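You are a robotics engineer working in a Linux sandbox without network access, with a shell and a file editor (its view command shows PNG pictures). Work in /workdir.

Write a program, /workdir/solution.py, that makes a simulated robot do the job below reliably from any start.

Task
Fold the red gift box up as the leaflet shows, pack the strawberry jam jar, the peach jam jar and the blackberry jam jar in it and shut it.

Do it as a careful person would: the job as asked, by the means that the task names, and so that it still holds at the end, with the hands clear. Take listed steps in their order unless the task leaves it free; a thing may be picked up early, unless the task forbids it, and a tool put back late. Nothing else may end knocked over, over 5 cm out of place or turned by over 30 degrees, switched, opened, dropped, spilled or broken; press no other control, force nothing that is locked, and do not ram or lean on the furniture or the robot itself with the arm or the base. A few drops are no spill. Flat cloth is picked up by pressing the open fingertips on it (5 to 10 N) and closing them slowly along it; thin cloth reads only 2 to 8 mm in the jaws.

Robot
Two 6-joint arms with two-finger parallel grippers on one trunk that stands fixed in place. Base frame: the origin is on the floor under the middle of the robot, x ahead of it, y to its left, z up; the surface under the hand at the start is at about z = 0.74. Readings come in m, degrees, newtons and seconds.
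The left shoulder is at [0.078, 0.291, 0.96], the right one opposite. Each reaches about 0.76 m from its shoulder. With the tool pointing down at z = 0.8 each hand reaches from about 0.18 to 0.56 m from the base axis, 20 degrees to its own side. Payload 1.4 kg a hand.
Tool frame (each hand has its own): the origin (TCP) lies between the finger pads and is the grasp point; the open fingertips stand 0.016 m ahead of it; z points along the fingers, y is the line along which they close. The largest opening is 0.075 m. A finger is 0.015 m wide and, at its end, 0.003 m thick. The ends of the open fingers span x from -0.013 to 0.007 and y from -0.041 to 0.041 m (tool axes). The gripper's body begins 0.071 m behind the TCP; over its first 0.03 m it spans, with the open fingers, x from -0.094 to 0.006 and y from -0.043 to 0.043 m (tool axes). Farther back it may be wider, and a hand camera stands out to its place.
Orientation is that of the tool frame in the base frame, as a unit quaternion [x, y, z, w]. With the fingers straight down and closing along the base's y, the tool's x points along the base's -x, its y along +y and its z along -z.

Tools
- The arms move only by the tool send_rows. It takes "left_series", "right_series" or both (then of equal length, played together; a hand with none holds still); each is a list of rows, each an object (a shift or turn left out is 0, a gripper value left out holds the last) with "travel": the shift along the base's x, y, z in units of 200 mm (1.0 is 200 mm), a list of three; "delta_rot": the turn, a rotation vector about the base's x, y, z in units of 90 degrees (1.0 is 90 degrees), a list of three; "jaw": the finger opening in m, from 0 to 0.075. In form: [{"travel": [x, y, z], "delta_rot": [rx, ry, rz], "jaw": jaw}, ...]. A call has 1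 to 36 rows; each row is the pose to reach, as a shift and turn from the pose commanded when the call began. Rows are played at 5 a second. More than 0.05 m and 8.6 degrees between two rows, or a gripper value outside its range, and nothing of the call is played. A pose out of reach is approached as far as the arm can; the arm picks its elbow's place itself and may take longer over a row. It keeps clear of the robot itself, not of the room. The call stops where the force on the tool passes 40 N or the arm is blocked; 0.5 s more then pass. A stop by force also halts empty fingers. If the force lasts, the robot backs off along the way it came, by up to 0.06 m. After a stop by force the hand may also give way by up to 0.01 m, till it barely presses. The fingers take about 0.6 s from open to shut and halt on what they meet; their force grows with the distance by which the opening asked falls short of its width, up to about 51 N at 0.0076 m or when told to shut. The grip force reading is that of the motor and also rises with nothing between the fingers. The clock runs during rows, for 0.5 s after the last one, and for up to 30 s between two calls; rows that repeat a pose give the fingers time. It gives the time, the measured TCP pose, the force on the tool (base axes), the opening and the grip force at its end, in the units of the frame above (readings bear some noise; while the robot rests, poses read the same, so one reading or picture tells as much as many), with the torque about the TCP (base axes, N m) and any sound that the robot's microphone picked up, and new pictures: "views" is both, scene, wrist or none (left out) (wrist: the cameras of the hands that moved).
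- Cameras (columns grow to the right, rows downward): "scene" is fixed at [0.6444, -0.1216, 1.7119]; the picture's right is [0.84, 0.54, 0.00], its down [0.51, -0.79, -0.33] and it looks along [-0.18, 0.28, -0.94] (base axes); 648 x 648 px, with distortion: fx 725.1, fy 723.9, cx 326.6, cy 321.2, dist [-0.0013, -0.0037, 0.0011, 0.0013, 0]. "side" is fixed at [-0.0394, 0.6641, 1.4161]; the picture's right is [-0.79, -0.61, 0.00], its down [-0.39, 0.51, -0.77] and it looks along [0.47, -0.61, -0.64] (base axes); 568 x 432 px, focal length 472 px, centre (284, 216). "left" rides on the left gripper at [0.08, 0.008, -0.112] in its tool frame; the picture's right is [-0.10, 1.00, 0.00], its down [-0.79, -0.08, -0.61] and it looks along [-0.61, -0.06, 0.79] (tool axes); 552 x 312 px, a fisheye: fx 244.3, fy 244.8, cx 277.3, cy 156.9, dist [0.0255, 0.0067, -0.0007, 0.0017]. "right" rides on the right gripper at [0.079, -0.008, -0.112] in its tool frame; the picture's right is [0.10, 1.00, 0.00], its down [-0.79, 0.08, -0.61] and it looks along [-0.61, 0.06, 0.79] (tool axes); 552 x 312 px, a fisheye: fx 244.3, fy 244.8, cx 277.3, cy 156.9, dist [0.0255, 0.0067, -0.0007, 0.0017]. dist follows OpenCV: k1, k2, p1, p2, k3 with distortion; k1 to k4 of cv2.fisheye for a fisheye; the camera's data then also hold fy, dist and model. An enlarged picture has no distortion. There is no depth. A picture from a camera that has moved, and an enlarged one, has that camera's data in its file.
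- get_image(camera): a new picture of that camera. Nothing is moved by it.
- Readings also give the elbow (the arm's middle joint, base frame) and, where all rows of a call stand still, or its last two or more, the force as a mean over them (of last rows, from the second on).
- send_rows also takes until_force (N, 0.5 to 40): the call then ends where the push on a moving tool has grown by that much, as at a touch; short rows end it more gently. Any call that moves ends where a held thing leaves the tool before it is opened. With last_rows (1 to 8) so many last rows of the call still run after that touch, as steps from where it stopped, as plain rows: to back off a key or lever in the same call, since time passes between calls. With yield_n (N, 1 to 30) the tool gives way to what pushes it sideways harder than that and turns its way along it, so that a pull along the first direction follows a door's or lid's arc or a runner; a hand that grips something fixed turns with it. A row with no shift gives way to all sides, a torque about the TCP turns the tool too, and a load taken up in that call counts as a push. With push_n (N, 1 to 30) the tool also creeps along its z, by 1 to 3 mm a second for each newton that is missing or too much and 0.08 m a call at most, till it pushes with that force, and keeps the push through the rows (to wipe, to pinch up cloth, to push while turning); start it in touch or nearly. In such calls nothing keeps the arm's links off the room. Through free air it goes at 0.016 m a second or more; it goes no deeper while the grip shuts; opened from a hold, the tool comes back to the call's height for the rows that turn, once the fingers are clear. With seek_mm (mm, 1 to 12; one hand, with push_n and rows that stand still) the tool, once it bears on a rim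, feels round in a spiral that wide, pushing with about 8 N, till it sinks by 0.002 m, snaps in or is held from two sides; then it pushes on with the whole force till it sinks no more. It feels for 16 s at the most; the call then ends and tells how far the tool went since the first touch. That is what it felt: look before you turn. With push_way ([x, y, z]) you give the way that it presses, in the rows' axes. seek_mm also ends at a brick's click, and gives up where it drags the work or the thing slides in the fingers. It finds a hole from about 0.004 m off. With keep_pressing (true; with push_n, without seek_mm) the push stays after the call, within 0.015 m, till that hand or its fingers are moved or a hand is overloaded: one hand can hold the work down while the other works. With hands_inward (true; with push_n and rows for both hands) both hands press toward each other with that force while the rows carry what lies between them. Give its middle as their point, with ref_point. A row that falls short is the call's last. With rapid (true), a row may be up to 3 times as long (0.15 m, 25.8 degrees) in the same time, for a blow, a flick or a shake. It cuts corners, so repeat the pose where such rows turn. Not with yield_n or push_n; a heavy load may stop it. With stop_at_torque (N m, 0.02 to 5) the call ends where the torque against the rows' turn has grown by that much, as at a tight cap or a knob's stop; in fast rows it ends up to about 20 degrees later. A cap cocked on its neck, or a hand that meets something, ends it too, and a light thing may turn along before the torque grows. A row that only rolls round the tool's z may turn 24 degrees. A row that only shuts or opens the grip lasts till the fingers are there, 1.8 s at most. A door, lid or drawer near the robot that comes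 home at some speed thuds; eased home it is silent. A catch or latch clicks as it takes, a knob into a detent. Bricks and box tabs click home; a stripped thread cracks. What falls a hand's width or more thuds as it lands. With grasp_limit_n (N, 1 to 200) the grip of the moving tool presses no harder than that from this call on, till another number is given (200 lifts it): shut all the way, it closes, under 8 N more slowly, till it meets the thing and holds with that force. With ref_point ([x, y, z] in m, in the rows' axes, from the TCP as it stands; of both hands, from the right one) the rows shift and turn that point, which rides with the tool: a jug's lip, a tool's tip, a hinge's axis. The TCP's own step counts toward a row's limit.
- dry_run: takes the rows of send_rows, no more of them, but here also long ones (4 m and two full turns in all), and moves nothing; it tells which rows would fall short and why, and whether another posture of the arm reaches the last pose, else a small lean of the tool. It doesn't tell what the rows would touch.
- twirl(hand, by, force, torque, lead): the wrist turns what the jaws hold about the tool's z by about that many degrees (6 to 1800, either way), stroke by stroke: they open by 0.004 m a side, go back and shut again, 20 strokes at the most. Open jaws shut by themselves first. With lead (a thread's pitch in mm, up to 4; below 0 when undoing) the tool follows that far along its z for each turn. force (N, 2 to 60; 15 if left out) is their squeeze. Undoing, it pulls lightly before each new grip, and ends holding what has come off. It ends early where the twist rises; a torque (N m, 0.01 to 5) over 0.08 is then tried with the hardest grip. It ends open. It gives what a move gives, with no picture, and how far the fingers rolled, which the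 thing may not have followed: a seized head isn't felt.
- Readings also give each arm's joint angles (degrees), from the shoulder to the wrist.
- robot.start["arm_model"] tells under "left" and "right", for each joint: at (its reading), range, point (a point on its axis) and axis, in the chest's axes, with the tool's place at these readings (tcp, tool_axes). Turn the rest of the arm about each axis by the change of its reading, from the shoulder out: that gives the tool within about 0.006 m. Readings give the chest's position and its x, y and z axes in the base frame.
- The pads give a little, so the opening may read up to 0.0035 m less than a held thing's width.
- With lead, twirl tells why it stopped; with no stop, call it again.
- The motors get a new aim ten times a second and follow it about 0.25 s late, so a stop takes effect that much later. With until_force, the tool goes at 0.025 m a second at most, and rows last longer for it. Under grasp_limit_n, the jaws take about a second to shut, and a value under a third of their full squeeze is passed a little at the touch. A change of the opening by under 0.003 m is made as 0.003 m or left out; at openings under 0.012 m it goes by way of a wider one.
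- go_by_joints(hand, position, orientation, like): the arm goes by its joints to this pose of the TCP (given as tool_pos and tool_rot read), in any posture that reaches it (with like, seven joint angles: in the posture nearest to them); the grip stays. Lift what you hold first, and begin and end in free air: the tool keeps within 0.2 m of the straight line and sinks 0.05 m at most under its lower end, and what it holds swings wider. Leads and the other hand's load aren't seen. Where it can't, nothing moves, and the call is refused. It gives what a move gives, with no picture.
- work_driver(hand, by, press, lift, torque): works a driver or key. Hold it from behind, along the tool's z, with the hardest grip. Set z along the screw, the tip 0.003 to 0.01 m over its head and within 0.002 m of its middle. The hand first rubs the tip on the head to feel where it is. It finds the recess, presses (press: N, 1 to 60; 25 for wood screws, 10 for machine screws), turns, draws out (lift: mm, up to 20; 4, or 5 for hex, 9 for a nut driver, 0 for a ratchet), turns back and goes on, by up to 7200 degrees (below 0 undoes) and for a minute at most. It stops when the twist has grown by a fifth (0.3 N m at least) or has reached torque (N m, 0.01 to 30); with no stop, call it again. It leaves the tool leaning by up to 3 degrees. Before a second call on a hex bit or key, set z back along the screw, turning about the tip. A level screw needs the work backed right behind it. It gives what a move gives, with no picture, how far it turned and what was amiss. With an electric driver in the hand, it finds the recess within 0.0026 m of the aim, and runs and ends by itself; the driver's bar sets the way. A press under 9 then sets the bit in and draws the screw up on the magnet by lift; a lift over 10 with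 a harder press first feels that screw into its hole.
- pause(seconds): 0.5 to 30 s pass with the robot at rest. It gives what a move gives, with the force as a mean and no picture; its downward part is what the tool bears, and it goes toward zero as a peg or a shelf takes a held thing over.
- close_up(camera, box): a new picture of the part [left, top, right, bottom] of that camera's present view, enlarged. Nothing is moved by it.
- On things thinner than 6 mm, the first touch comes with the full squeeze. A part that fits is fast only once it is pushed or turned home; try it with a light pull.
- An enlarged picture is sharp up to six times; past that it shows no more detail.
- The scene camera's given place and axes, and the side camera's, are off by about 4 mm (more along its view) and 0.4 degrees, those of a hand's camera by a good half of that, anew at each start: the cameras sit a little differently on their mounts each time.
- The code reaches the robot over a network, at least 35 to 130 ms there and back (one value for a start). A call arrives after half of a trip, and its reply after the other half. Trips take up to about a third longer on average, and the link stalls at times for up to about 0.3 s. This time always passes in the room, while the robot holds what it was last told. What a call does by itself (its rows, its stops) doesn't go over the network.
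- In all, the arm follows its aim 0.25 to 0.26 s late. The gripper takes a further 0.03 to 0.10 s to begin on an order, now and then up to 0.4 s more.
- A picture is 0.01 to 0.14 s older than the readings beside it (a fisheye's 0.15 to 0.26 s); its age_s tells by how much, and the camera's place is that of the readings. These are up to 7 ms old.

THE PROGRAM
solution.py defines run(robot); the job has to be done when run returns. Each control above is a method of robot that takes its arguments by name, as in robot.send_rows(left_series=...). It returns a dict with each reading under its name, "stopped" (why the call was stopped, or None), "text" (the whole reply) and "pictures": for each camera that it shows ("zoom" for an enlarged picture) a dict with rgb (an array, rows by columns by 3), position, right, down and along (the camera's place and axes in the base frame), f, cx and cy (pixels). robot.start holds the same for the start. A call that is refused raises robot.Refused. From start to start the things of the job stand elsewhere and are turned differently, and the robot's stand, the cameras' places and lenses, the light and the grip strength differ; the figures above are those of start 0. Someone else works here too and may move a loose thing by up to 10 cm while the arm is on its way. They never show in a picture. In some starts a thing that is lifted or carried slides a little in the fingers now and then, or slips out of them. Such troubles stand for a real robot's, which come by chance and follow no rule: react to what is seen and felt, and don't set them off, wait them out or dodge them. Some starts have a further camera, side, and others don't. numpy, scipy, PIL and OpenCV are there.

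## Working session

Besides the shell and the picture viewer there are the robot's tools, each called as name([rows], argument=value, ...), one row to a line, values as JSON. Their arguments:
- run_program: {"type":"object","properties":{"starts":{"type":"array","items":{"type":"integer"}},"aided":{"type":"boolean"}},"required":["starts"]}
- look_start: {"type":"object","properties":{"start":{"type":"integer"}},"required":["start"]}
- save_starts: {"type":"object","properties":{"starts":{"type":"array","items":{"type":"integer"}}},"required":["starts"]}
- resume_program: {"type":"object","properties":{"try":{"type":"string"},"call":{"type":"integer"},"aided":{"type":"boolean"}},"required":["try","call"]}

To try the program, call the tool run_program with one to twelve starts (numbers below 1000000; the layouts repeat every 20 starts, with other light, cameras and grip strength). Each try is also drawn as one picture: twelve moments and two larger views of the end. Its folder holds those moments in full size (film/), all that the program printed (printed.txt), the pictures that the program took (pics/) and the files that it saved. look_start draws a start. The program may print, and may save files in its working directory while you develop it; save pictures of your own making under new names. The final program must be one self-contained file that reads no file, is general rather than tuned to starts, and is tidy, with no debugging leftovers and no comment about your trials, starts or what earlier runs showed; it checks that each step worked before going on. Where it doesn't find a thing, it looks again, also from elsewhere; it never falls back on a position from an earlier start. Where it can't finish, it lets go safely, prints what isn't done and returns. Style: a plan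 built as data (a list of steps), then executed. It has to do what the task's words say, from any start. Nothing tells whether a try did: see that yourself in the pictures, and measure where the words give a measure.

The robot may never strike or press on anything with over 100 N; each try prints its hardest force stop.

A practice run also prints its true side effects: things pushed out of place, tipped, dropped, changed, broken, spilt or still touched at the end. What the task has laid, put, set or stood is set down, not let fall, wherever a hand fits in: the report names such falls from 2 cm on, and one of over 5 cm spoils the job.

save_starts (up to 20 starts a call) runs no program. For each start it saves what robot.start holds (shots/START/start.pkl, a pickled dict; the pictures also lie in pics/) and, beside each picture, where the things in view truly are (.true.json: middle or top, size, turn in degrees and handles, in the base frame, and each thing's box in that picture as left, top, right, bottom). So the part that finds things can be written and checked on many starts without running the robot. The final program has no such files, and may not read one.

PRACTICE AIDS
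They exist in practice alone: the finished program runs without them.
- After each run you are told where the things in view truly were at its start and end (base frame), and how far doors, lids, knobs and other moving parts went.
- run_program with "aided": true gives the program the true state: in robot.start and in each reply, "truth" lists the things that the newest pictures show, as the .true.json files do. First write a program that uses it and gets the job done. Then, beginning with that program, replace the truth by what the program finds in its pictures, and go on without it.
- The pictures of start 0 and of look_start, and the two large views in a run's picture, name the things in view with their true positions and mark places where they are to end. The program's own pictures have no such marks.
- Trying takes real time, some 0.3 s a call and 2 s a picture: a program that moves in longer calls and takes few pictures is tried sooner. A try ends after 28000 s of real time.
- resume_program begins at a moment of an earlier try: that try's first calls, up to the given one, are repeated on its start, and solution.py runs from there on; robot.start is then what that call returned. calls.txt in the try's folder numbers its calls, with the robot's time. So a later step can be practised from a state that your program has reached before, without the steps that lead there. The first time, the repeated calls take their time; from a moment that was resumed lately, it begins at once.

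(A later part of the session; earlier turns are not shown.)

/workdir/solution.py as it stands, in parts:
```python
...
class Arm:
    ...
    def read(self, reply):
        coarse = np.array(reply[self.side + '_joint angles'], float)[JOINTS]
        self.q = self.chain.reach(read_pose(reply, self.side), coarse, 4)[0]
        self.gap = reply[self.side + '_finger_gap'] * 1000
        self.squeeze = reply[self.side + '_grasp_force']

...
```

```bash
cd /workdir; cat src/k_pack.py
```

```text
# ---------------------------------------------------------------- the jars

Taken = namedtuple('Taken', 'name tilt grasp')
SLOTS = {'strawberry': 46, 'peach': 0, 'blackberry': -46}
JAR_WEIGHT = np.array([0, 0, 1.0, 0, 0, 0])
JAR_GRIP = np.array([-6, 0, 8.0])       # the point of the tool that goes 5 mm under the middle of a jar's lid


def on_jar(top, toward, tilt, jaw, roll=0):
    return at(top - 5 * Z, rot(toward, roll) @ lean(toward, tilt, -toward), JAR_GRIP, jaw=jaw)


def into_box(x, y, tilt, jaw=None):
    """The way down to a place in the box.  The hand leans to the front, so as to pass under the tuck flap."""
    return [on_jar(np.array([x, side, CARD + JAR_HEIGHT + up]), -X, tilt, jaw, -7)
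            for side, up in ((-40, 80), (-10, 70), (-8, 38), (y - 3, 18), (y, 0))]


def is_packed(job, name):
    """Whether a jar stands about in its slot, clear of where the wings and the tuck flap will go."""
    if name not in job.packed:
        return False
    x, y, _ = job.packed[name]
    return abs(x - SLOTS[name]) < 14 and abs(x) < 55.5 and -16 < y < 20


def is_taken(job, name):
    return is_packed(job, name) or bool(job.jar) and job.jar.name == name and job.arms['right'].gap > 30


def way_to_jar(job, name, top):
    """The tilt, and the aims down to a jar, that leave the right hand most room both there and in the box."""
    def way(azimuth, tilt, roll):
        return [raised(on_jar(top, heading(azimuth), tilt, 58, roll), up) for up in (55, 8, 0)]

    def worth(azimuth, tilt, roll):
        aims = [raised(aim, 9) for aim in way(azimuth, tilt, roll)[:2]]
        from_box = box.query(np.vstack([apply(aim.T, hand_points(58)) for aim in aims]))[0].min() - 5
        room = min(job.ease('right', aims), from_box, setting[tilt], 14)
        return room - 0.1 * abs(tilt - 20) - 0.02 * abs(azimuth - 50) - 0.5 * abs(roll)
    slot, (x, y, _), box = SLOTS[name], apply(inv(job.B), top), cKDTree(surface(job.angles, job.B))
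    setting = {tilt: job.ease('right', [placed(job.B, aim) for aim in into_box(slot, 0, tilt)[::4]])
               for tilt in range(15, 36 if slot == 0 else 31, 5)}
    if abs(x) < 82 and abs(y) < 45:
        tilt = 30 if x < -20 else 20
        return tilt, [placed(job.B, aim) for aim in into_box(x, np.clip(y, -6, 4), tilt, 54)]
    choice = max(product(range(-60, 151, 15), setting, (0, 10)), key=lambda choice: worth(*choice))
    return choice[1], way(*choice)


def take_jar(job, name):
    """Go to where a jar was seen, look again from there, take it by its lid and lift it."""
    hand = 'right'
    arm, job.jar = job.arms[hand], None
    arm.cargo = arm.cargo[:0]
    job.let_go(hand)
    for _ in range(4):
        if name not in job.packed and name not in job.room.jars:
            job.look_for_jar(name)
        top = job.forget_jar(name)
        tilt, way = way_to_jar(job, name, top)
        job.note_jar(name, top)
        job.travel(hand, way[0])
        job.forget_jar(name)
        seen = find_lid(job.view(hand), name, top, 120)
        if seen is not None:
            job.note_jar(name, seen)
            if norm(seen - top) < 9:
                break
    else:
        raise Trouble(f'the {name} jam jar does not stay put')
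    way = [placed(shift(0.7 * (seen - top)), aim) for aim in way]
    job.rig.move(hand, way[1:], speed=12)
    job.rig.settle(hand)
    job.forget_jar(name)
    job.pinch(hand, 30, 36, 45)
    job.jar = Taken(name, tilt, way[-1]._replace(jaw=None))
    arm.cargo = apply(inv(arm.now), [seen + JAR_WIDTH / 2 * heading(angle) - depth * Z
                                     for angle in range(0, 360, 30) for depth in (0, JAR_HEIGHT)])
    job.rig.move(hand, [Aim(aim.T, JAR_WEIGHT) for aim in way[-2::-1]], speed=15, rest=0)


def drop_off(job, way):
    """Let go of a jar that stands, and go back the way that led down."""
    arm, job.jar = job.arms['right'], None
    arm.cargo = arm.cargo[:0]
    job.rig.grip('right', 47.5)
    job.rig.move('right', [raised(Aim(arm.now), 16), *way[-3::-1]], speed=14)


def set_jar(job, name):
    """Stand the jar that is in the fingers in its slot, and see that it is there."""
    hand, tilt = 'right', job.jar.tilt
    x = max(min([SLOTS[name], *(top[0] - 45 for top in job.packed.values() if top[0] > SLOTS[name])]), -49)
    way = into_box(x, 0, tilt)
    job.park('left')
    job.approach(hand, way[0])
    aside = [Aim(aim.T, JAR_WEIGHT) for aim in into_box(x - 4 * bool(job.packed), 0, tilt)]
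    job.move(hand, aside[:3], speed=12)
    expect(job.arms[hand].gap > 30, f'the {name} jam jar slipped out of the fingers')
    job.move(hand, [aside[3], placed(shift(0, 0, 6), aside[4]), raised(way[4], 1)], speed=6)
    drop_off(job, [placed(job.B, aim) for aim in way])
    job.look()
    view = job.view(hand)
    for other in {name, *job.packed}:
        top = find_lid(view, other, apply(job.B, (0, 0, CARD + JAR_HEIGHT)), 75)
        if top is not None:
            job.note_jar(other, top)
    expect(name in job.packed, f'the {name} jam jar is not seen in the box')


def put_back(job):
    """Stand a jar that is still in the fingers where it was taken from."""
    if job.jar and job.arms['right'].gap > 30:
        way = [raised(job.jar.grasp, up) for up in (60, 8, -3)]
        job.travel('right', way[0])
        job.rig.move('right', way[1:], speed=8)
        drop_off(job, way)


# ---------------------------------------------------------------- the lid

EDGES = {-1: Pinch('tuck', -72, 30, lean(X, 58, -X)), 1: Pinch('tuck', 74, 24, lean(-X, 90, X))}


def lid_shape(lid, tuck):
    return {'back': 90, 'lid': lid, 'tuck': tuck}


def hold_tuck(job, e):
    """Pinch the tuck flap from one side, and hold the lid steady and the box down by it."""
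    hand = HAND_AT[e]
    if job.holding(hand) != 'tuck':
        EDGES[e].take(job, hand)
        job.move(hand, [EDGES[e].aim(job.angles, 6)], grasp_limit_n=200)


def on_wing(e, angles, wing, gap, push=0, reach=33):
    """The front fingertip on a wing's outside, reach from its crease; the other finger is behind the lid."""
    T = frames({**angles, 'wing' + END[e]: wing})['wing' + END[e]]
    R = rot(X, slope_of('lid', angles) - 90) @ lean(-e * X, 60, e * X)
    point = fingertip(R, -Y, gap + np.interp(wing, [40, 140], [7, 0]), -6)
    return at(apply(T, (e * (79.4 + reach), 156.4, 0)), R, point, push * T[:3, 2], gap)


def before_wing(e, angles):
    start = angles.get('wing' + END[e], 0)
    return on_wing(e, angles, start - 20, 46) if start > 20 else placed(shift(0, 15, 0), on_wing(e, angles, 0, 46))


def fold_wing(job, e):
    """Sweep a wing right over, so that it springs back square, while the other hand holds the lid."""
    hand, name = HAND_AT[e], 'wing' + END[e]
    hold_tuck(job, -e)
    job.approach(hand, backed(before_wing(e, job.angles), 45))
    job.move(hand, [before_wing(e, job.angles)], rest=0)
    start, job.angles[name] = job.angles.get(name, 0), 93
    job.move(hand, [on_wing(e, job.angles, wing, np.interp(wing, [90, 120, 160], [46, 36, 17]),
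                            np.interp(wing, [0, 60, 100, 130], [0, 2, 2, 0]))
                    for wing in range(0, 161, 20) if wing > start - 20], speed=7)
    way_out = [on_wing(e, job.angles, wing, gap) for wing, gap in ((160, 20), (130, 38), (100, 48), (70, 48))]
    job.holds[hand] = Hold('wing', [*way_out, backed(way_out[-1], 50)])
    job.move(hand, [on_wing(e, job.angles, 172, 7)._replace(jaw=0)], speed=9, rest=3, grasp_limit_n=12)
    job.let_go(hand)


def lid_axes(roll):
    return rot(X, roll) @ lean(X, 35, -X)


def wedged(lid, tuck, roll, down=0, back=0, slack=0, reach=38):
    """The front fingertip on the tuck flap's outside, reach from its crease, and the back one on the lid's."""
    F, R = frames(lid_shape(lid, tuck)), lid_axes(roll)
    spot, normal = apply(F['tuck'], (0, 194.6 + reach, 0)), F['lid'][:3, 2]
    gap = min((apply(F['lid'], (0, 194.6, 0)) - spot) @ normal / (rot(X, roll) @ Y @ normal) + slack, OPEN)
    return at(spot, R, fingertip(R, -Y, gap, 6), back * Y - down * Z, gap)


def on_lid(lid, roll, gap, down=0, reach=36):
    """The back fingertip on the lid, reach from its end."""
    R = lid_axes(roll)
    spot = apply(frames(lid_shape(lid, 0))['lid'], (0, 194.6 - reach, 0))
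    return at(spot, R, fingertip(R, Y, gap, 6), -down * Z, gap)


def bend_tuck(job):
    """Turn the tuck flap square by its edge; keep hold of it."""
    hand, edge, end = 'right', EDGES[1], np.array([10, 98])
    expect(job.angles['lid'] < 40, 'the lid hangs too far forward to be taken')
    hold_tuck(job, 1)
    start = np.array([job.angles['lid'], job.angles['tuck']])
    job.angles.update(lid_shape(*end))
    free = edge.aim(job.angles, off=-5, jaw=14)
    job.holds[hand] = Hold('tuck', [free, backed(free, 45)], {'tuck': 50})
    job.move(hand, [edge.aim(lid_shape(*shape), 5) for shape in np.linspace(start, end, 12)], spin=4)
    expect(job.arms[hand].gap > 1.2, 'the tuck flap slipped out of the fingers')


def shut_lid(job):
    """Take lid and tuck flap as a wedge, swing them down until the flap is behind the front wall, and press home."""
    def over(**how):
        return wedged(job.angles['lid'], job.angles['tuck'], -12, **how)

    def stroke(*aims, back=0):
        """Gives how far to the front of its aim the card's spring leaves the hand."""
        job.move(hand, [placed(shift(0, back, 0), aim) for aim in aims], speed=4, spin=3)
        miss = apply(job.tool(hand), TIP) - apply(aims[-1].T, TIP)
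        expect(norm(miss) < 18, 'something is in the way of the lid')
        return -miss[1]
    hand = 'left'
    bend_tuck(job)
    job.approach(hand, raised(backed(over(slack=22), 20), 25))
    job.holds[hand] = Hold('nothing')
    job.move(hand, [raised(over(slack=22), 8)], speed=10)
    job.rig.settle(hand)
    job.move(hand, [over(slack=22, down=2), over(down=6.5, back=1.2)], speed=5)
    job.let_go('right')
    job.angles.update(lid_shape(25, 70))
    pushed_off = stroke(wedged(16, 110, -10, 8, 1.6), wedged(24, 121, -4, 8, 1.6), wedged(32, 129, 3, 8, 1.6))
    stroke(wedged(44, 129, 15, 6, 1.5), wedged(55, 129, 27, 5, 1.3), wedged(62, 122, 26, 5, 1.2, reach=36),
           on_lid(70, 20, 40, 5, reach=40), back=np.clip(pushed_off - 2, -3, 8))
    stroke(on_lid(75, 8, 53, 6), on_lid(79, 0, 56, 7))
    stroke(on_lid(89, -8, 56, 10), on_lid(89, -18, 56, 8))
    job.move(hand, [on_lid(89, -18, 28, 8)], speed=4, rest=0)
    press_home(job)


def press_home(job):
    """Press on the lid's front edge, lift the hand, and see from the box's end whether the lid stays shut."""
    hand = 'left'
    job.holds[hand] = Hold('nothing')
    job.move(hand, [on_lid(90, 0, 28, 8), on_lid(90, 3, 28, 14)], speed=4, rest=4)
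    expect(job.arms[hand].gap < 32, 'the lid is caught between the fingers')
    job.holds[hand] = Hold('nothing', [on_lid(90, 0, 28), raised(on_lid(90, 0, 28), 90)], lid_shape(90, 89))
    job.seen.update(lid=55, tuck=50)
    stand_by(job, -1)
    job.look()


def press_lid(job):
    """Press a lid whose flap is in but that stands ajar."""
    job.approach('left', raised(on_lid(job.angles['lid'], -10, 28), 50))
    job.move('left', [on_lid(job.angles['lid'], -10, 28), on_lid(89, -5, 28, 9)], speed=6, rest=0)
    press_home(job)


def is_tucked(job):
    return job.angles['lid'] > 60 and job.angles['lid'] + job.angles['tuck'] > 158


def is_shut(job):
    return job.angles['lid'] > 84


def finish(job):
    """Take the hands away, and see that the box stands shut."""
    for hand in HANDS:
        job.let_go(hand)
    for hand in HANDS:
        job.park(hand)
    job.look()
```

```bash
cd /workdir; cp /tmp/src98/k_pack.py src/; cat src/[a-y]_*.py > solution.py; python -c "import ast;ast.parse(open('solution.py').read())"; wc solution.py; rm -rf /tmp/src103; cp -r src /tmp/src103; cp solution.py /tmp/solution103.py
```

```text
  2309  14378 111782 solution.py
```

run_program(starts=[312,313,314,315,316,317,318,319,320,321,322,323])

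```text
start 312: the program ran to its end; ended at 1080 s after 538 calls; force stops 0; side effects: none; picture: runs/103_start312/film.png
truly, at the start (base frame, m): red gift box middle [0.316, 0.144, 0.741], turned -98.0 degrees; strawberry jam jar middle [0.293, -0.234, 0.761], turned -97.0 degrees; red gift box inside top [0.319, 0.144, 0.743], turned -98.0 degrees; peach jam jar middle [0.367, -0.243, 0.761], turned -97.0 degrees; blackberry jam jar middle [0.442, -0.252, 0.761], turned -97.0 degrees; tasting jar tray middle [0.367, -0.243, 0.746], turned -97.0 degrees; red gift box right outer wall middle [0.298, 0.026, 0.741], turned to -0.0 degrees (shut 90.0, open 0.0); red gift box right back ear middle [0.373, 0.027, 0.741], turned to 0.0 degrees (shut 90.0, open 0.0); red gift box back wall middle [0.39, 0.133, 0.741], turned to -0.0 degrees (shut 90.0, open 0.0); red gift box right wall top middle [0.293, -0.006, 0.741], turned to -0.0 degrees (shut 90.0, open 0.0); red gift box right front ear middle [0.227, 0.049, 0.741], turned to -0.0 degrees (shut 90.0, open 0.0); red gift box front wall middle [0.241, 0.155, 0.741], turned to 0.0 degrees (shut 90.0, open 0.0); red gift box right inner wall middle [0.289, -0.038, 0.741], turned to -0.0 degrees (shut 90.0, open 0.0); red gift box right lid wing middle [0.448, 0.023, 0.741], turned to 0.0 degrees (shut 90.0, open 0.0); red gift box lid middle [0.463, 0.122, 0.741], turned to -0.0 degrees (shut 90.0, open 0.0); red gift box left back ear middle [0.404, 0.24, 0.741], turned to 0.0 degrees (shut 90.0, open 0.0)
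truly, at the end (base frame, m): red gift box middle [0.418, 0.142, 0.741], turned -80.0 degrees; strawberry jam jar middle [0.425, 0.095, 0.76], turned -64.0 degrees; red gift box inside top [0.422, 0.143, 0.743], turned -80.0 degrees; peach jam jar middle [0.417, 0.143, 0.76], turned -28.0 degrees; blackberry jam jar middle [0.409, 0.19, 0.76], turned -45.0 degrees; red gift box left wall top middle [0.403, 0.229, 0.8], turned to 81.6 degrees (shut 90.0, open 0.0); tasting jar tray middle [0.367, -0.243, 0.746], turned -97.0 degrees; red gift box left front ear middle [0.377, 0.224, 0.769], turned to 89.4 degrees (shut 90.0, open 0.0); red gift box left outer wall middle [0.403, 0.232, 0.771], turned to 89.6 degrees (shut 90.0, open 0.0); red gift box left inner wall middle [0.404, 0.225, 0.772], turned to 97.6 degrees (shut 90.0, open 0.0); red gift box left lid wing middle [0.406, 0.22, 0.776], turned to 93.1 degrees (shut 90.0, open 0.0); washing basket middle [0.6, -0.51, 0.79], turned -90.0 degrees; green t-shirt middle [0.603, -0.501, 0.776], its own corners (two of the hem, then the upper outer ends) [[0.524, -0.505, 0.745], [0.596, -0.497, 0.745], [0.652, -0.599, 0.745], [0.548, -0.424, 0.745]], the middle of its top edge [0.687, -0.524, 0.749], 20% lying open; red gift box left back ear middle [0.429, 0.233, 0.768], turned to 89.4 degrees (shut 90.0, open 0.0)
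truly, parts that move: red gift box right outer wall turns from 90 (shut) to 0 (open) degrees: -0 at the start, -0.2 to 90.5 on the way, 89.6 at the end; red gift box right back ear turns from 90 (shut) to 0 (open) degrees: 0 at the start, -5.3 to 164.5 on the way, 89.4 at the end; red gift box back wall turns from 90 (shut) to 0 (open) degrees: -0 at the start, -0.1 to 138.9 on the way, 91.3 at the end; red gift box right wall top turns from 90 (shut) to 0 (open) degrees: -0 at the start, -3.4 to 99.1 on the way, 81.7 at the end; red gift box right front ear turns from 90 (shut) to 0 (open) degrees: -0 at the start, -41 to 172 on the way, 89.4 at the end; red gift box front wall turns from 90 (shut) to 0 (open) degrees: 0 at the start, 0 to 153.1 on the way, 89.1 at the end; red gift box right inner wall turns from 90 (shut) to 0 (open) degrees: -0 at the start, -0 to 111.7 on the way, 97.5 at the end; red gift box right lid wing turns from 90 (shut) to 0 (open) degrees: 0 at the start, 0 to 172 on the way, 90.7 at the end
The box is folded, packed and shut.

start 313: the program ran to its end; ended at 1032 s after 517 calls; force stops 0; side effects: none; picture: runs/103_start313/film.png
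truly, at the start (base frame, m): red gift box middle [0.398, 0.353, 0.741], turned -70.0 degrees; strawberry jam jar middle [0.361, -0.075, 0.761], turned -91.0 degrees; red gift box inside top [0.402, 0.354, 0.743], turned -70.0 degrees; peach jam jar middle [0.436, -0.077, 0.761], turned -91.0 degrees; blackberry jam jar middle [0.511, -0.078, 0.761], turned -91.0 degrees; red gift box front wall middle [0.327, 0.328, 0.741], turned to 0.0 degrees (shut 90.0, open 0.0); red gift box right front ear middle [0.364, 0.227, 0.741], turned to -0.0 degrees (shut 90.0, open 0.0); red gift box right outer wall middle [0.438, 0.24, 0.741], turned to -0.0 degrees (shut 90.0, open 0.0); red gift box left front ear middle [0.292, 0.43, 0.741], turned to -0.0 degrees (shut 90.0, open 0.0); red gift box right wall top middle [0.449, 0.21, 0.741], turned to -0.0 degrees (shut 90.0, open 0.0); red gift box back wall middle [0.469, 0.379, 0.741], turned to -0.0 degrees (shut 90.0, open 0.0); red gift box right back ear middle [0.504, 0.277, 0.741], turned to 0.0 degrees (shut 90.0, open 0.0); red gift box right inner wall middle [0.459, 0.18, 0.741], turned to -0.0 degrees (shut 90.0, open 0.0); red gift box left outer wall middle [0.358, 0.466, 0.741], turned to -0.0 degrees (shut 90.0, open 0.0); red gift box left wall top middle [0.347, 0.497, 0.741], turned to -0.0 degrees (shut 90.0, open 0.0); red gift box left back ear middle [0.432, 0.479, 0.741], turned to 0.0 degrees (shut 90.0, open 0.0)
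truly, at the end (base frame, m): red gift box middle [0.417, 0.139, 0.741], turned -79.0 degrees; strawberry jam jar middle [0.427, 0.091, 0.76], turned -39.0 degrees; red gift box inside top [0.421, 0.14, 0.743], turned -79.0 degrees; peach jam jar middle [0.418, 0.138, 0.76], turned -80.0 degrees; blackberry jam jar middle [0.41, 0.184, 0.76], turned -36.0 degrees; red gift box left wall top middle [0.401, 0.225, 0.8], turned to 82.7 degrees (shut 90.0, open 0.0); red gift box left front ear middle [0.374, 0.22, 0.769], turned to 89.4 degrees (shut 90.0, open 0.0); red gift box left outer wall middle [0.4, 0.228, 0.771], turned to 89.6 degrees (shut 90.0, open 0.0); red gift box left inner wall middle [0.401, 0.221, 0.772], turned to 96.5 degrees (shut 90.0, open 0.0); red gift box left lid wing middle [0.404, 0.217, 0.776], turned to 89.9 degrees (shut 90.0, open 0.0); red gift box left back ear middle [0.426, 0.23, 0.768], turned to 89.4 degrees (shut 90.0, open 0.0)
truly, parts that move: red gift box front wall turns from 90 (shut) to 0 (open) degrees: 0 at the start, 0 to 152.3 on the way, 89.1 at the end; red gift box right front ear turns from 90 (shut) to 0 (open) degrees: -0 at the start, -36.1 to 172 on the way, 89.4 at the end; red gift box right outer wall turns from 90 (shut) to 0 (open) degrees: -0 at the start, -0.2 to 90.6 on the way, 89.5 at the end; red gift box left front ear turns from 90 (shut) to 0 (open) degrees: -0 at the start, -36.1 to 172 on the way, 89.4 at the end; red gift box right wall top turns from 90 (shut) to 0 (open) degrees: -0 at the start, -2.1 to 98.9 on the way, 84.6 at the end; red gift box back wall turns from 90 (shut) to 0 (open) degrees: -0 at the start, -0.1 to 137.7 on the way, 91.3 at the end; red gift box right back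 ear turns from 90 (shut) to 0 (open) degrees: 0 at the start, -4.1 to 167.6 on the way, 89.4 at the end; red gift box right inner wall turns from 90 (shut) to 0 (open) degrees: -0 at the start, -0 to 110.3 on the way, 94.7 at the end
The box is folded, packed and shut.

start 314: the program ran to its end; ended at 991 s after 514 calls; force stops 0; side effects: none; picture: runs/103_start314/film.png
truly, at the start (base frame, m): red gift box middle [0.408, 0.237, 0.741], turned -102.0 degrees; strawberry jam jar middle [0.338, -0.121, 0.761], turned -96.0 degrees; red gift box inside top [0.412, 0.236, 0.743], turned -102.0 degrees; peach jam jar middle [0.412, -0.129, 0.761], turned -96.0 degrees; blackberry jam jar middle [0.487, -0.138, 0.761], turned -96.0 degrees; red gift box front wall middle [0.334, 0.252, 0.741], turned to 0.0 degrees (shut 90.0, open 0.0); red gift box right front ear middle [0.313, 0.147, 0.741], turned to -0.0 degrees (shut 90.0, open 0.0); red gift box left front ear middle [0.357, 0.357, 0.741], turned to -0.0 degrees (shut 90.0, open 0.0); red gift box back wall middle [0.482, 0.221, 0.741], turned to -0.0 degrees (shut 90.0, open 0.0); red gift box right outer wall middle [0.383, 0.119, 0.741], turned to -0.0 degrees (shut 90.0, open 0.0); red gift box left outer wall middle [0.432, 0.354, 0.741], turned to -0.0 degrees (shut 90.0, open 0.0); red gift box right wall top middle [0.376, 0.087, 0.741], turned to -0.0 degrees (shut 90.0, open 0.0); red gift box right back ear middle [0.458, 0.116, 0.741], turned to 0.0 degrees (shut 90.0, open 0.0); red gift box left wall top middle [0.439, 0.386, 0.741], turned to -0.0 degrees (shut 90.0, open 0.0); red gift box left back ear middle [0.502, 0.327, 0.741], turned to 0.0 degrees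 (shut 90.0, open 0.0); red gift box right inner wall middle [0.37, 0.057, 0.741], turned to -0.0 degrees (shut 90.0, open 0.0)
truly, at the end (base frame, m): red gift box middle [0.402, 0.142, 0.741], turned -79.0 degrees; strawberry jam jar middle [0.41, 0.096, 0.76], turned -42.0 degrees; red gift box inside top [0.406, 0.143, 0.743], turned -79.0 degrees; peach jam jar middle [0.403, 0.144, 0.76], turned -40.0 degrees; blackberry jam jar middle [0.394, 0.189, 0.76], turned -41.0 degrees; red gift box left wall top middle [0.385, 0.228, 0.8], turned to 81.1 degrees (shut 90.0, open 0.0); red gift box left front ear middle [0.358, 0.223, 0.769], turned to 89.4 degrees (shut 90.0, open 0.0); red gift box left outer wall middle [0.384, 0.231, 0.771], turned to 89.6 degrees (shut 90.0, open 0.0); red gift box left inner wall middle [0.385, 0.224, 0.772], turned to 98.1 degrees (shut 90.0, open 0.0); red gift box left lid wing middle [0.388, 0.22, 0.776], turned to 90.3 degrees (shut 90.0, open 0.0); red gift box left back ear middle [0.41, 0.233, 0.768], turned to 89.4 degrees (shut 90.0, open 0.0)
truly, parts that move: red gift box front wall turns from 90 (shut) to 0 (open) degrees: 0 at the start, 0 to 152.7 on the way, 89.1 at the end; red gift box right front ear turns from 90 (shut) to 0 (open) degrees: -0 at the start, -36.9 to 172 on the way, 89.4 at the end; red gift box left front ear turns from 90 (shut) to 0 (open) degrees: -0 at the start, -36.9 to 172 on the way, 89.4 at the end; red gift box back wall turns from 90 (shut) to 0 (open) degrees: -0 at the start, -0.2 to 138.9 on the way, 91.3 at the end; red gift box right outer wall turns from 90 (shut) to 0 (open) degrees: -0 at the start, -0.1 to 90.6 on the way, 89.6 at the end; red gift box left outer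 wall turns from 90 (shut) to 0 (open) degrees: -0 at the start, -0.2 to 90.5 on the way, 89.6 at the end; red gift box right wall top turns from 90 (shut) to 0 (open) degrees: -0 at the start, -2.3 to 99 on the way, 81.7 at the end; red gift box right back ear turns from 90 (shut) to 0 (open) degrees: 0 at the start, -5.2 to 166.2 on the way, 89.4 at the end
The box is folded, packed and shut.

start 315: the program ran to its end; ended at 986 s after 529 calls; force stops 0; side effects: none; picture: runs/103_start315/film.png
truly, at the start (base frame, m): red gift box middle [0.316, 0.221, 0.741], turned -97.0 degrees; strawberry jam jar middle [0.285, -0.108, 0.761], turned -100.0 degrees; red gift box inside top [0.32, 0.22, 0.743], turned -97.0 degrees; peach jam jar middle [0.359, -0.12, 0.761], turned -100.0 degrees; blackberry jam jar middle [0.433, -0.133, 0.761], turned -100.0 degrees; red gift box back wall middle [0.391, 0.212, 0.741], turned to -0.0 degrees (shut 90.0, open 0.0); red gift box front wall middle [0.241, 0.23, 0.741], turned to 0.0 degrees (shut 90.0, open 0.0); red gift box right back ear middle [0.377, 0.106, 0.741], turned to 0.0 degrees (shut 90.0, open 0.0); red gift box right outer wall middle [0.302, 0.102, 0.741], turned to -0.0 degrees (shut 90.0, open 0.0); red gift box lid middle [0.464, 0.204, 0.741], turned to -0.0 degrees (shut 90.0, open 0.0); red gift box left back ear middle [0.401, 0.319, 0.741], turned to 0.0 degrees (shut 90.0, open 0.0); red gift box right front ear middle [0.23, 0.123, 0.741], turned to -0.0 degrees (shut 90.0, open 0.0); red gift box left outer wall middle [0.329, 0.34, 0.741], turned to -0.0 degrees (shut 90.0, open 0.0); red gift box right wall top middle [0.298, 0.07, 0.741], turned to -0.0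 degrees (shut 90.0, open 0.0); red gift box left front ear middle [0.254, 0.336, 0.741], turned to -0.0 degrees (shut 90.0, open 0.0); red gift box right lid wing middle [0.452, 0.104, 0.741], turned to 0.0 degrees (shut 90.0, open 0.0)
truly, at the end (base frame, m): red gift box middle [0.395, 0.109, 0.741], turned -85.0 degrees; strawberry jam jar middle [0.401, 0.053, 0.763], turned 12.0 degrees; red gift box inside top [0.399, 0.11, 0.743], turned -85.0 degrees; peach jam jar middle [0.399, 0.111, 0.76], turned -50.0 degrees; blackberry jam jar middle [0.394, 0.156, 0.76], turned -51.0 degrees; red gift box left lid wing middle [0.432, 0.213, 0.844], turned to -1.1 degrees (shut 90.0, open 0.0); red gift box left wall top middle [0.388, 0.197, 0.8], turned to 80.3 degrees (shut 90.0, open 0.0); red gift box left front ear middle [0.361, 0.194, 0.769], turned to 89.4 degrees (shut 90.0, open 0.0); red gift box left outer wall middle [0.388, 0.2, 0.771], turned to 89.6 degrees (shut 90.0, open 0.0); red gift box left inner wall middle [0.388, 0.193, 0.772], turned to 98.9 degrees (shut 90.0, open 0.0); washing basket middle [0.6, -0.41, 0.79], turned -90.0 degrees; red gift box left back ear middle [0.415, 0.199, 0.769], turned to 89.4 degrees (shut 90.0, open 0.0); green t-shirt middle [0.603, -0.401, 0.776], its own corners (two of the hem, then the upper outer ends) [[0.524, -0.405, 0.745], [0.596, -0.397, 0.745], [0.652, -0.499, 0.745], [0.548, -0.324, 0.745]], the middle of its top edge [0.687, -0.424, 0.749], 20% lying open
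truly, parts that move: red gift box back wall turns from 90 (shut) to 0 (open) degrees: -0 at the start, -0.2 to 138.8 on the way, 89.2 at the end; red gift box front wall turns from 90 (shut) to 0 (open) degrees: 0 at the start, 0 to 152.1 on the way, 89.1 at the end; red gift box right back ear turns from 90 (shut) to 0 (open) degrees: 0 at the start, -5.2 to 163.3 on the way, 89.4 at the end; red gift box right outer wall turns from 90 (shut) to 0 (open) degrees: -0 at the start, -0.2 to 90.5 on the way, 89.5 at the end; red gift box lid turns from 90 (shut) to 0 (open) degrees: -0 at the start, -0.1 to 19.3 on the way, 4 at the end; red gift box left back ear turns from 90 (shut) to 0 (open) degrees: 0 at the start, -0.9 to 165.7 on the way, 89.4 at the end; red gift box right front ear turns from 90 (shut) to 0 (open) degrees: -0 at the start, -37.4 to 172 on the way, 89.4 at the end; red gift box left outer wall turns from 90 (shut) to 0 (open) degrees: -0 at the start, -0.2 to 90.8 on the way, 89.6 at the end
Could not stand the strawberry jam jar in the box: the strawberry jam jar is not seen in the box.
Could not take the strawberry jam jar: the strawberry jam jar is not in sight.
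Could not take the strawberry jam jar: the strawberry jam jar is not in sight.
Could not take the strawberry jam jar: the strawberry jam jar is not in sight.
Not done: take the strawberry jam jar; stand the strawberry jam jar in the box; fold the right lid wing; fold the left lid wing; tuck the lid in; press the lid home; take the hands away and check the box.

start 316: the program ran to its end; ended at 1034 s after 514 calls; force stops 0; side effects: none; picture: runs/103_start316/film.png
truly, at the start (base frame, m): red gift box middle [0.472, 0.194, 0.741], turned -76.0 degrees; strawberry jam jar middle [0.463, -0.161, 0.761], turned -98.0 degrees; red gift box inside top [0.476, 0.195, 0.743], turned -76.0 degrees; peach jam jar middle [0.538, -0.172, 0.761], turned -98.0 degrees; blackberry jam jar middle [0.612, -0.182, 0.761], turned -98.0 degrees; red gift box front wall middle [0.399, 0.176, 0.741], turned to 0.0 degrees (shut 90.0, open 0.0); red gift box left front ear middle [0.375, 0.28, 0.741], turned to -0.0 degrees (shut 90.0, open 0.0); red gift box right front ear middle [0.426, 0.072, 0.741], turned to -0.0 degrees (shut 90.0, open 0.0); red gift box left outer wall middle [0.444, 0.31, 0.741], turned to -0.0 degrees (shut 90.0, open 0.0); red gift box left wall top middle [0.436, 0.342, 0.741], turned to -0.0 degrees (shut 90.0, open 0.0); red gift box right outer wall middle [0.501, 0.077, 0.741], turned to -0.0 degrees (shut 90.0, open 0.0); red gift box back wall middle [0.546, 0.212, 0.741], turned to -0.0 degrees (shut 90.0, open 0.0); red gift box left inner wall middle [0.428, 0.372, 0.741], turned to -0.0 degrees (shut 90.0, open 0.0); red gift box right wall top middle [0.509, 0.046, 0.741], turned to -0.0 degrees (shut 90.0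, open 0.0); red gift box left back ear middle [0.518, 0.316, 0.741], turned to 0.0 degrees (shut 90.0, open 0.0); red gift box right back ear middle [0.57, 0.107, 0.741], turned to 0.0 degrees (shut 90.0, open 0.0)
truly, at the end (base frame, m): red gift box middle [0.425, 0.145, 0.741], turned -79.0 degrees; strawberry jam jar middle [0.435, 0.096, 0.76], turned -43.0 degrees; red gift box inside top [0.429, 0.145, 0.743], turned -79.0 degrees; peach jam jar middle [0.426, 0.146, 0.76], turned -44.0 degrees; blackberry jam jar middle [0.415, 0.191, 0.76], turned -42.0 degrees; red gift box left wall top middle [0.408, 0.231, 0.8], turned to 81.6 degrees (shut 90.0, open 0.0); red gift box left front ear middle [0.382, 0.225, 0.769], turned to 89.4 degrees (shut 90.0, open 0.0); red gift box left outer wall middle [0.408, 0.234, 0.771], turned to 89.6 degrees (shut 90.0, open 0.0); red gift box left inner wall middle [0.409, 0.227, 0.772], turned to 97.6 degrees (shut 90.0, open 0.0); red gift box left lid wing middle [0.412, 0.223, 0.776], turned to 90.2 degrees (shut 90.0, open 0.0); red gift box left back ear middle [0.434, 0.236, 0.768], turned to 89.4 degrees (shut 90.0, open 0.0)
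truly, parts that move: red gift box front wall turns from 90 (shut) to 0 (open) degrees: 0 at the start, 0 to 152.6 on the way, 89.1 at the end; red gift box left front ear turns from 90 (shut) to 0 (open) degrees: -0 at the start, -39.6 to 172 on the way, 89.4 at the end; red gift box right front ear turns from 90 (shut) to 0 (open) degrees: -0 at the start, -39.6 to 172 on the way, 89.4 at the end; red gift box left outer wall turns from 90 (shut) to 0 (open) degrees: -0 at the start, -1.8 to 90.7 on the way, 89.6 at the end; red gift box left wall top turns from 90 (shut) to 0 (open) degrees: -0 at the start, -1.9 to 98.5 on the way, 81.6 at the end; red gift box right outer wall turns from 90 (shut) to 0 (open) degrees: -0 at the start, -0.2 to 90.6 on the way, 89.6 at the end; red gift box back wall turns from 90 (shut) to 0 (open) degrees: -0 at the start, -0.2 to 138.9 on the way, 91.3 at the end; red gift box left inner wall turns from 90 (shut) to 0 (open) degrees: -0 at the start, -1.3 to 110.8 on the way, 97.6 at the end
The box is folded, packed and shut.

start 317: the program ran to its end; ended at 999 s after 518 calls; force stops 0; side effects: none; picture: runs/103_start317/film.png
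truly, at the start (base frame, m): red gift box middle [0.286, 0.102, 0.741], turned -108.0 degrees; strawberry jam jar middle [0.226, -0.198, 0.761], turned -96.0 degrees; red gift box inside top [0.29, 0.101, 0.743], turned -108.0 degrees; peach jam jar middle [0.3, -0.206, 0.761], turned -96.0 degrees; blackberry jam jar middle [0.375, -0.215, 0.761], turned -96.0 degrees; tasting jar tray middle [0.3, -0.206, 0.746], turned -96.0 degrees; red gift box right outer wall middle [0.249, -0.012, 0.741], turned to -0.0 degrees (shut 90.0, open 0.0); red gift box front wall middle [0.214, 0.125, 0.741], turned to 0.0 degrees (shut 90.0, open 0.0); red gift box right front ear middle [0.183, 0.022, 0.741], turned to -0.0 degrees (shut 90.0, open 0.0); red gift box back wall middle [0.358, 0.079, 0.741], turned to -0.0 degrees (shut 90.0, open 0.0); red gift box right back ear middle [0.324, -0.023, 0.741], turned to 0.0 degrees (shut 90.0, open 0.0); red gift box right wall top middle [0.24, -0.043, 0.741], turned to -0.0 degrees (shut 90.0, open 0.0); red gift box right inner wall middle [0.23, -0.073, 0.741], turned to -0.0 degrees (shut 90.0, open 0.0); red gift box right lid wing middle [0.398, -0.039, 0.741], turned to 0.0 degrees (shut 90.0, open 0.0); red gift box lid middle [0.428, 0.057, 0.741], turned to -0.0 degrees (shut 90.0, open 0.0); red gift box left front ear middle [0.248, 0.227, 0.741], turned to -0.0 degrees (shut 90.0, open 0.0)
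truly, at the end (base frame, m): red gift box middle [0.426, 0.169, 0.741], turned -79.0 degrees; red gift box inside top [0.43, 0.17, 0.743], turned -79.0 degrees; blackberry jam jar middle [0.419, 0.217, 0.76], turned -45.0 degrees; red gift box left wall top middle [0.41, 0.255, 0.8], turned to 82.9 degrees (shut 90.0, open 0.0); washing basket middle [0.55, -0.51, 0.79], turned -90.0 degrees; green t-shirt middle [0.553, -0.501, 0.776], its own corners (two of the hem, then the upper outer ends) [[0.474, -0.505, 0.745], [0.546, -0.497, 0.745], [0.602, -0.599, 0.745], [0.498, -0.424, 0.745]], the middle of its top edge [0.637, -0.524, 0.749], 20% lying open; red gift box left front ear middle [0.383, 0.25, 0.769], turned to 89.4 degrees (shut 90.0, open 0.0); red gift box left outer wall middle [0.409, 0.258, 0.771], turned to 89.6 degrees (shut 90.0, open 0.0); red gift box left inner wall middle [0.41, 0.251, 0.772], turned to 96.3 degrees (shut 90.0, open 0.0); red gift box left lid wing middle [0.413, 0.246, 0.776], turned to 92.8 degrees (shut 90.0, open 0.0); red gift box left back ear middle [0.435, 0.26, 0.768], turned to 89.4 degrees (shut 90.0, open 0.0); tasting jar tray middle [0.3, -0.206, 0.746], turned -96.0 degrees
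truly, parts that move: red gift box right outer wall turns from 90 (shut) to 0 (open) degrees: -0 at the start, -0.2 to 90.5 on the way, 89.6 at the end; red gift box front wall turns from 90 (shut) to 0 (open) degrees: 0 at the start, -0.1 to 153.1 on the way, 89.1 at the end; red gift box right front ear turns from 90 (shut) to 0 (open) degrees: -0 at the start, -40.8 to 172 on the way, 89.4 at the end; red gift box back wall turns from 90 (shut) to 0 (open) degrees: -0 at the start, -0.1 to 138.6 on the way, 91.3 at the end; red gift box right back ear turns from 90 (shut) to 0 (open) degrees: 0 at the start, -5.2 to 164.9 on the way, 89.4 at the end; red gift box right wall top turns from 90 (shut) to 0 (open) degrees: -0 at the start, -3.1 to 100 on the way, 83.2 at the end; red gift box right inner wall turns from 90 (shut) to 0 (open) degrees: -0 at the start, -0 to 106.6 on the way, 96 at the end; red gift box right lid wing turns from 90 (shut) to 0 (open) degrees: 0 at the start, -1.3 to 172 on the way, 92.8 at the end
The box is folded, packed and shut.

start 318: the program ran to its end; ended at 998 s after 499 calls; force stops 0; side effects: none; picture: runs/103_start318/film.png
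truly, at the start (base frame, m): red gift box middle [0.41, 0.24, 0.741], turned -96.0 degrees; strawberry jam jar middle [0.346, -0.077, 0.761], turned -101.0 degrees; red gift box inside top [0.414, 0.239, 0.743], turned -96.0 degrees; peach jam jar middle [0.419, -0.091, 0.761], turned -101.0 degrees; blackberry jam jar middle [0.493, -0.105, 0.761], turned -101.0 degrees; red gift box front wall middle [0.335, 0.248, 0.741], turned to 0.0 degrees (shut 90.0, open 0.0); red gift box right front ear middle [0.325, 0.141, 0.741], turned to -0.0 degrees (shut 90.0, open 0.0); red gift box left front ear middle [0.348, 0.354, 0.741], turned to -0.0 degrees (shut 90.0, open 0.0); red gift box right outer wall middle [0.397, 0.12, 0.741], turned to -0.0 degrees (shut 90.0, open 0.0); red gift box left outer wall middle [0.423, 0.359, 0.741], turned to -0.0 degrees (shut 90.0, open 0.0); red gift box back wall middle [0.485, 0.232, 0.741], turned to -0.0 degrees (shut 90.0, open 0.0); red gift box right wall top middle [0.394, 0.088, 0.741], turned to -0.0 degrees (shut 90.0, open 0.0); red gift box left wall top middle [0.426, 0.391, 0.741], turned to -0.0 degrees (shut 90.0, open 0.0); red gift box right back ear middle [0.472, 0.125, 0.741], turned to 0.0 degrees (shut 90.0, open 0.0); red gift box right inner wall middle [0.391, 0.057, 0.741], turned to -0.0 degrees (shut 90.0, open 0.0); red gift box left back ear middle [0.495, 0.339, 0.741], turned to 0.0 degrees (shut 90.0, open 0.0)
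truly, at the end (base frame, m): red gift box middle [0.427, 0.147, 0.741], turned -79.0 degrees; strawberry jam jar middle [0.436, 0.102, 0.76], turned -46.0 degrees; red gift box inside top [0.431, 0.147, 0.743], turned -79.0 degrees; peach jam jar middle [0.429, 0.147, 0.76], turned -75.0 degrees; blackberry jam jar middle [0.418, 0.194, 0.76], turned -46.0 degrees; red gift box left wall top middle [0.41, 0.233, 0.8], turned to 79.8 degrees (shut 90.0, open 0.0); red gift box left front ear middle [0.384, 0.227, 0.769], turned to 89.4 degrees (shut 90.0, open 0.0); red gift box left outer wall middle [0.409, 0.236, 0.771], turned to 89.6 degrees (shut 90.0, open 0.0); red gift box left inner wall middle [0.411, 0.229, 0.773], turned to 99.3 degrees (shut 90.0, open 0.0); red gift box left lid wing middle [0.413, 0.224, 0.776], turned to 92.4 degrees (shut 90.0, open 0.0); red gift box left back ear middle [0.435, 0.238, 0.768], turned to 89.4 degrees (shut 90.0, open 0.0)
truly, parts that move: red gift box front wall turns from 90 (shut) to 0 (open) degrees: 0 at the start, -0.1 to 152.1 on the way, 89.1 at the end; red gift box right front ear turns from 90 (shut) to 0 (open) degrees: -0 at the start, -36 to 172 on the way, 89.4 at the end; red gift box left front ear turns from 90 (shut) to 0 (open) degrees: -0 at the start, -36 to 172 on the way, 89.4 at the end; red gift box right outer wall turns from 90 (shut) to 0 (open) degrees: -0 at the start, -0.2 to 90.5 on the way, 89.6 at the end; red gift box left outer wall turns from 90 (shut) to 0 (open) degrees: -0 at the start, -0.2 to 90.5 on the way, 89.6 at the end; red gift box back wall turns from 90 (shut) to 0 (open) degrees: -0 at the start, -0.1 to 138.8 on the way, 91.3 at the end; red gift box right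 wall top turns from 90 (shut) to 0 (open) degrees: -0 at the start, -2.5 to 99.1 on the way, 82.3 at the end; red gift box left wall top turns from 90 (shut) to 0 (open) degrees: -0 at the start, -1.6 to 98 on the way, 79.8 at the end
The box is folded, packed and shut.

start 319: the program ran to its end; ended at 1093 s after 571 calls; force stops 0; side effects: none; picture: runs/103_start319/film.png
truly, at the start (base frame, m): red gift box middle [0.416, 0.233, 0.741], turned -115.0 degrees; strawberry jam jar middle [0.359, -0.157, 0.761], turned -82.0 degrees; red gift box inside top [0.42, 0.232, 0.743], turned -115.0 degrees; peach jam jar middle [0.433, -0.147, 0.761], turned -82.0 degrees; blackberry jam jar middle [0.507, -0.136, 0.761], turned -82.0 degrees; red gift box front wall middle [0.348, 0.265, 0.741], turned to 0.0 degrees (shut 90.0, open 0.0); red gift box right front ear middle [0.304, 0.167, 0.741], turned to -0.0 degrees (shut 90.0, open 0.0); red gift box right outer wall middle [0.366, 0.124, 0.741], turned to -0.0 degrees (shut 90.0, open 0.0); red gift box right wall top middle [0.353, 0.095, 0.741], turned to -0.0 degrees (shut 90.0, open 0.0); red gift box right inner wall middle [0.34, 0.066, 0.741], turned to -0.0 degrees (shut 90.0, open 0.0); red gift box left front ear middle [0.394, 0.362, 0.741], turned to -0.0 degrees (shut 90.0, open 0.0); red gift box back wall middle [0.485, 0.202, 0.741], turned to -0.0 degrees (shut 90.0, open 0.0); red gift box right back ear middle [0.439, 0.105, 0.741], turned to 0.0 degrees (shut 90.0, open 0.0); red gift box left outer wall middle [0.466, 0.342, 0.741], turned to -0.0 degrees (shut 90.0, open 0.0); red gift box left wall top middle [0.48, 0.372, 0.741], turned to -0.0 degrees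 (shut 90.0, open 0.0); red gift box left back ear middle [0.528, 0.3, 0.741], turned to 0.0 degrees (shut 90.0, open 0.0)
truly, at the end (base frame, m): red gift box middle [0.413, 0.153, 0.741], turned -78.0 degrees; strawberry jam jar middle [0.422, 0.109, 0.76], turned -25.0 degrees; red gift box inside top [0.417, 0.154, 0.743], turned -78.0 degrees; peach jam jar middle [0.411, 0.155, 0.76], turned -25.0 degrees; blackberry jam jar middle [0.402, 0.205, 0.76], turned -24.0 degrees; red gift box left wall top middle [0.395, 0.239, 0.8], turned to 81.5 degrees (shut 90.0, open 0.0); red gift box left front ear middle [0.369, 0.234, 0.769], turned to 89.4 degrees (shut 90.0, open 0.0); red gift box left outer wall middle [0.395, 0.243, 0.771], turned to 89.6 degrees (shut 90.0, open 0.0); red gift box left inner wall middle [0.396, 0.236, 0.772], turned to 97.7 degrees (shut 90.0, open 0.0); red gift box left lid wing middle [0.399, 0.231, 0.776], turned to 90.5 degrees (shut 90.0, open 0.0); red gift box left back ear middle [0.421, 0.245, 0.768], turned to 89.4 degrees (shut 90.0, open 0.0)
truly, parts that move: red gift box front wall turns from 90 (shut) to 0 (open) degrees: 0 at the start, -0.1 to 151.2 on the way, 89.1 at the end; red gift box right front ear turns from 90 (shut) to 0 (open) degrees: -0 at the start, -33.2 to 172 on the way, 89.4 at the end; red gift box right outer wall turns from 90 (shut) to 0 (open) degrees: -0 at the start, -0.2 to 90.5 on the way, 89.6 at the end; red gift box right wall top turns from 90 (shut) to 0 (open) degrees: -0 at the start, -2.4 to 98.8 on the way, 82.3 at the end; red gift box right inner wall turns from 90 (shut) to 0 (open) degrees: -0 at the start, -0 to 105.3 on the way, 96.9 at the end; red gift box left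 front ear turns from 90 (shut) to 0 (open) degrees: -0 at the start, -33.2 to 172 on the way, 89.4 at the end; red gift box back wall turns from 90 (shut) to 0 (open) degrees: -0 at the start, -0.4 to 138.9 on the way, 91.3 at the end; red gift box right back ear turns from 90 (shut) to 0 (open) degrees: 0 at the start, -5.3 to 163.7 on the way, 89.4 at the end
The box is folded, packed and shut.

start 320: the program ran to its end; ended at 923 s after 476 calls; force stops 0; side effects: none; picture: runs/103_start320/film.png
truly, at the start (base frame, m): red gift box middle [0.411, 0.134, 0.741], turned -24.0 degrees; strawberry jam jar middle [0.351, -0.158, 0.761], turned -77.0 degrees; red gift box inside top [0.413, 0.138, 0.743], turned -24.0 degrees; peach jam jar middle [0.424, -0.141, 0.761], turned -77.0 degrees; blackberry jam jar middle [0.497, -0.125, 0.761], turned -77.0 degrees; tasting jar tray middle [0.424, -0.141, 0.746], turned -77.0 degrees; red gift box left front ear middle [0.283, 0.111, 0.741], turned to -0.0 degrees (shut 90.0, open 0.0); red gift box left outer wall middle [0.301, 0.183, 0.741], turned to -0.0 degrees (shut 90.0, open 0.0); red gift box left wall top middle [0.272, 0.197, 0.741], turned to -0.0 degrees (shut 90.0, open 0.0); red gift box left inner wall middle [0.243, 0.21, 0.741], turned to -0.0 degrees (shut 90.0, open 0.0); red gift box front wall middle [0.38, 0.066, 0.741], turned to 0.0 degrees (shut 90.0, open 0.0); red gift box left back ear middle [0.343, 0.246, 0.741], turned to 0.0 degrees (shut 90.0, open 0.0); red gift box right front ear middle [0.479, 0.023, 0.741], turned to -0.0 degrees (shut 90.0, open 0.0); red gift box back wall middle [0.442, 0.203, 0.741], turned to -0.0 degrees (shut 90.0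, open 0.0); red gift box left lid wing middle [0.381, 0.311, 0.741], turned to 0.0 degrees (shut 90.0, open 0.0); red gift box lid middle [0.472, 0.271, 0.741], turned to -0.0 degrees (shut 90.0, open 0.0)
truly, at the end (base frame, m): red gift box middle [0.41, 0.141, 0.741], turned -81.0 degrees; strawberry jam jar middle [0.418, 0.095, 0.76], turned -24.0 degrees; red gift box inside top [0.414, 0.142, 0.743], turned -81.0 degrees; peach jam jar middle [0.41, 0.144, 0.76], turned -22.0 degrees; blackberry jam jar middle [0.403, 0.192, 0.76], turned -24.0 degrees; red gift box left wall top middle [0.396, 0.228, 0.8], turned to 79.6 degrees (shut 90.0, open 0.0); red gift box left front ear middle [0.37, 0.224, 0.769], turned to 89.4 degrees (shut 90.0, open 0.0); red gift box left outer wall middle [0.396, 0.231, 0.771], turned to 89.6 degrees (shut 90.0, open 0.0); red gift box left inner wall middle [0.397, 0.224, 0.773], turned to 99.5 degrees (shut 90.0, open 0.0); red gift box left lid wing middle [0.399, 0.219, 0.776], turned to 92.0 degrees (shut 90.0, open 0.0); red gift box left back ear middle [0.422, 0.232, 0.768], turned to 89.4 degrees (shut 90.0, open 0.0)
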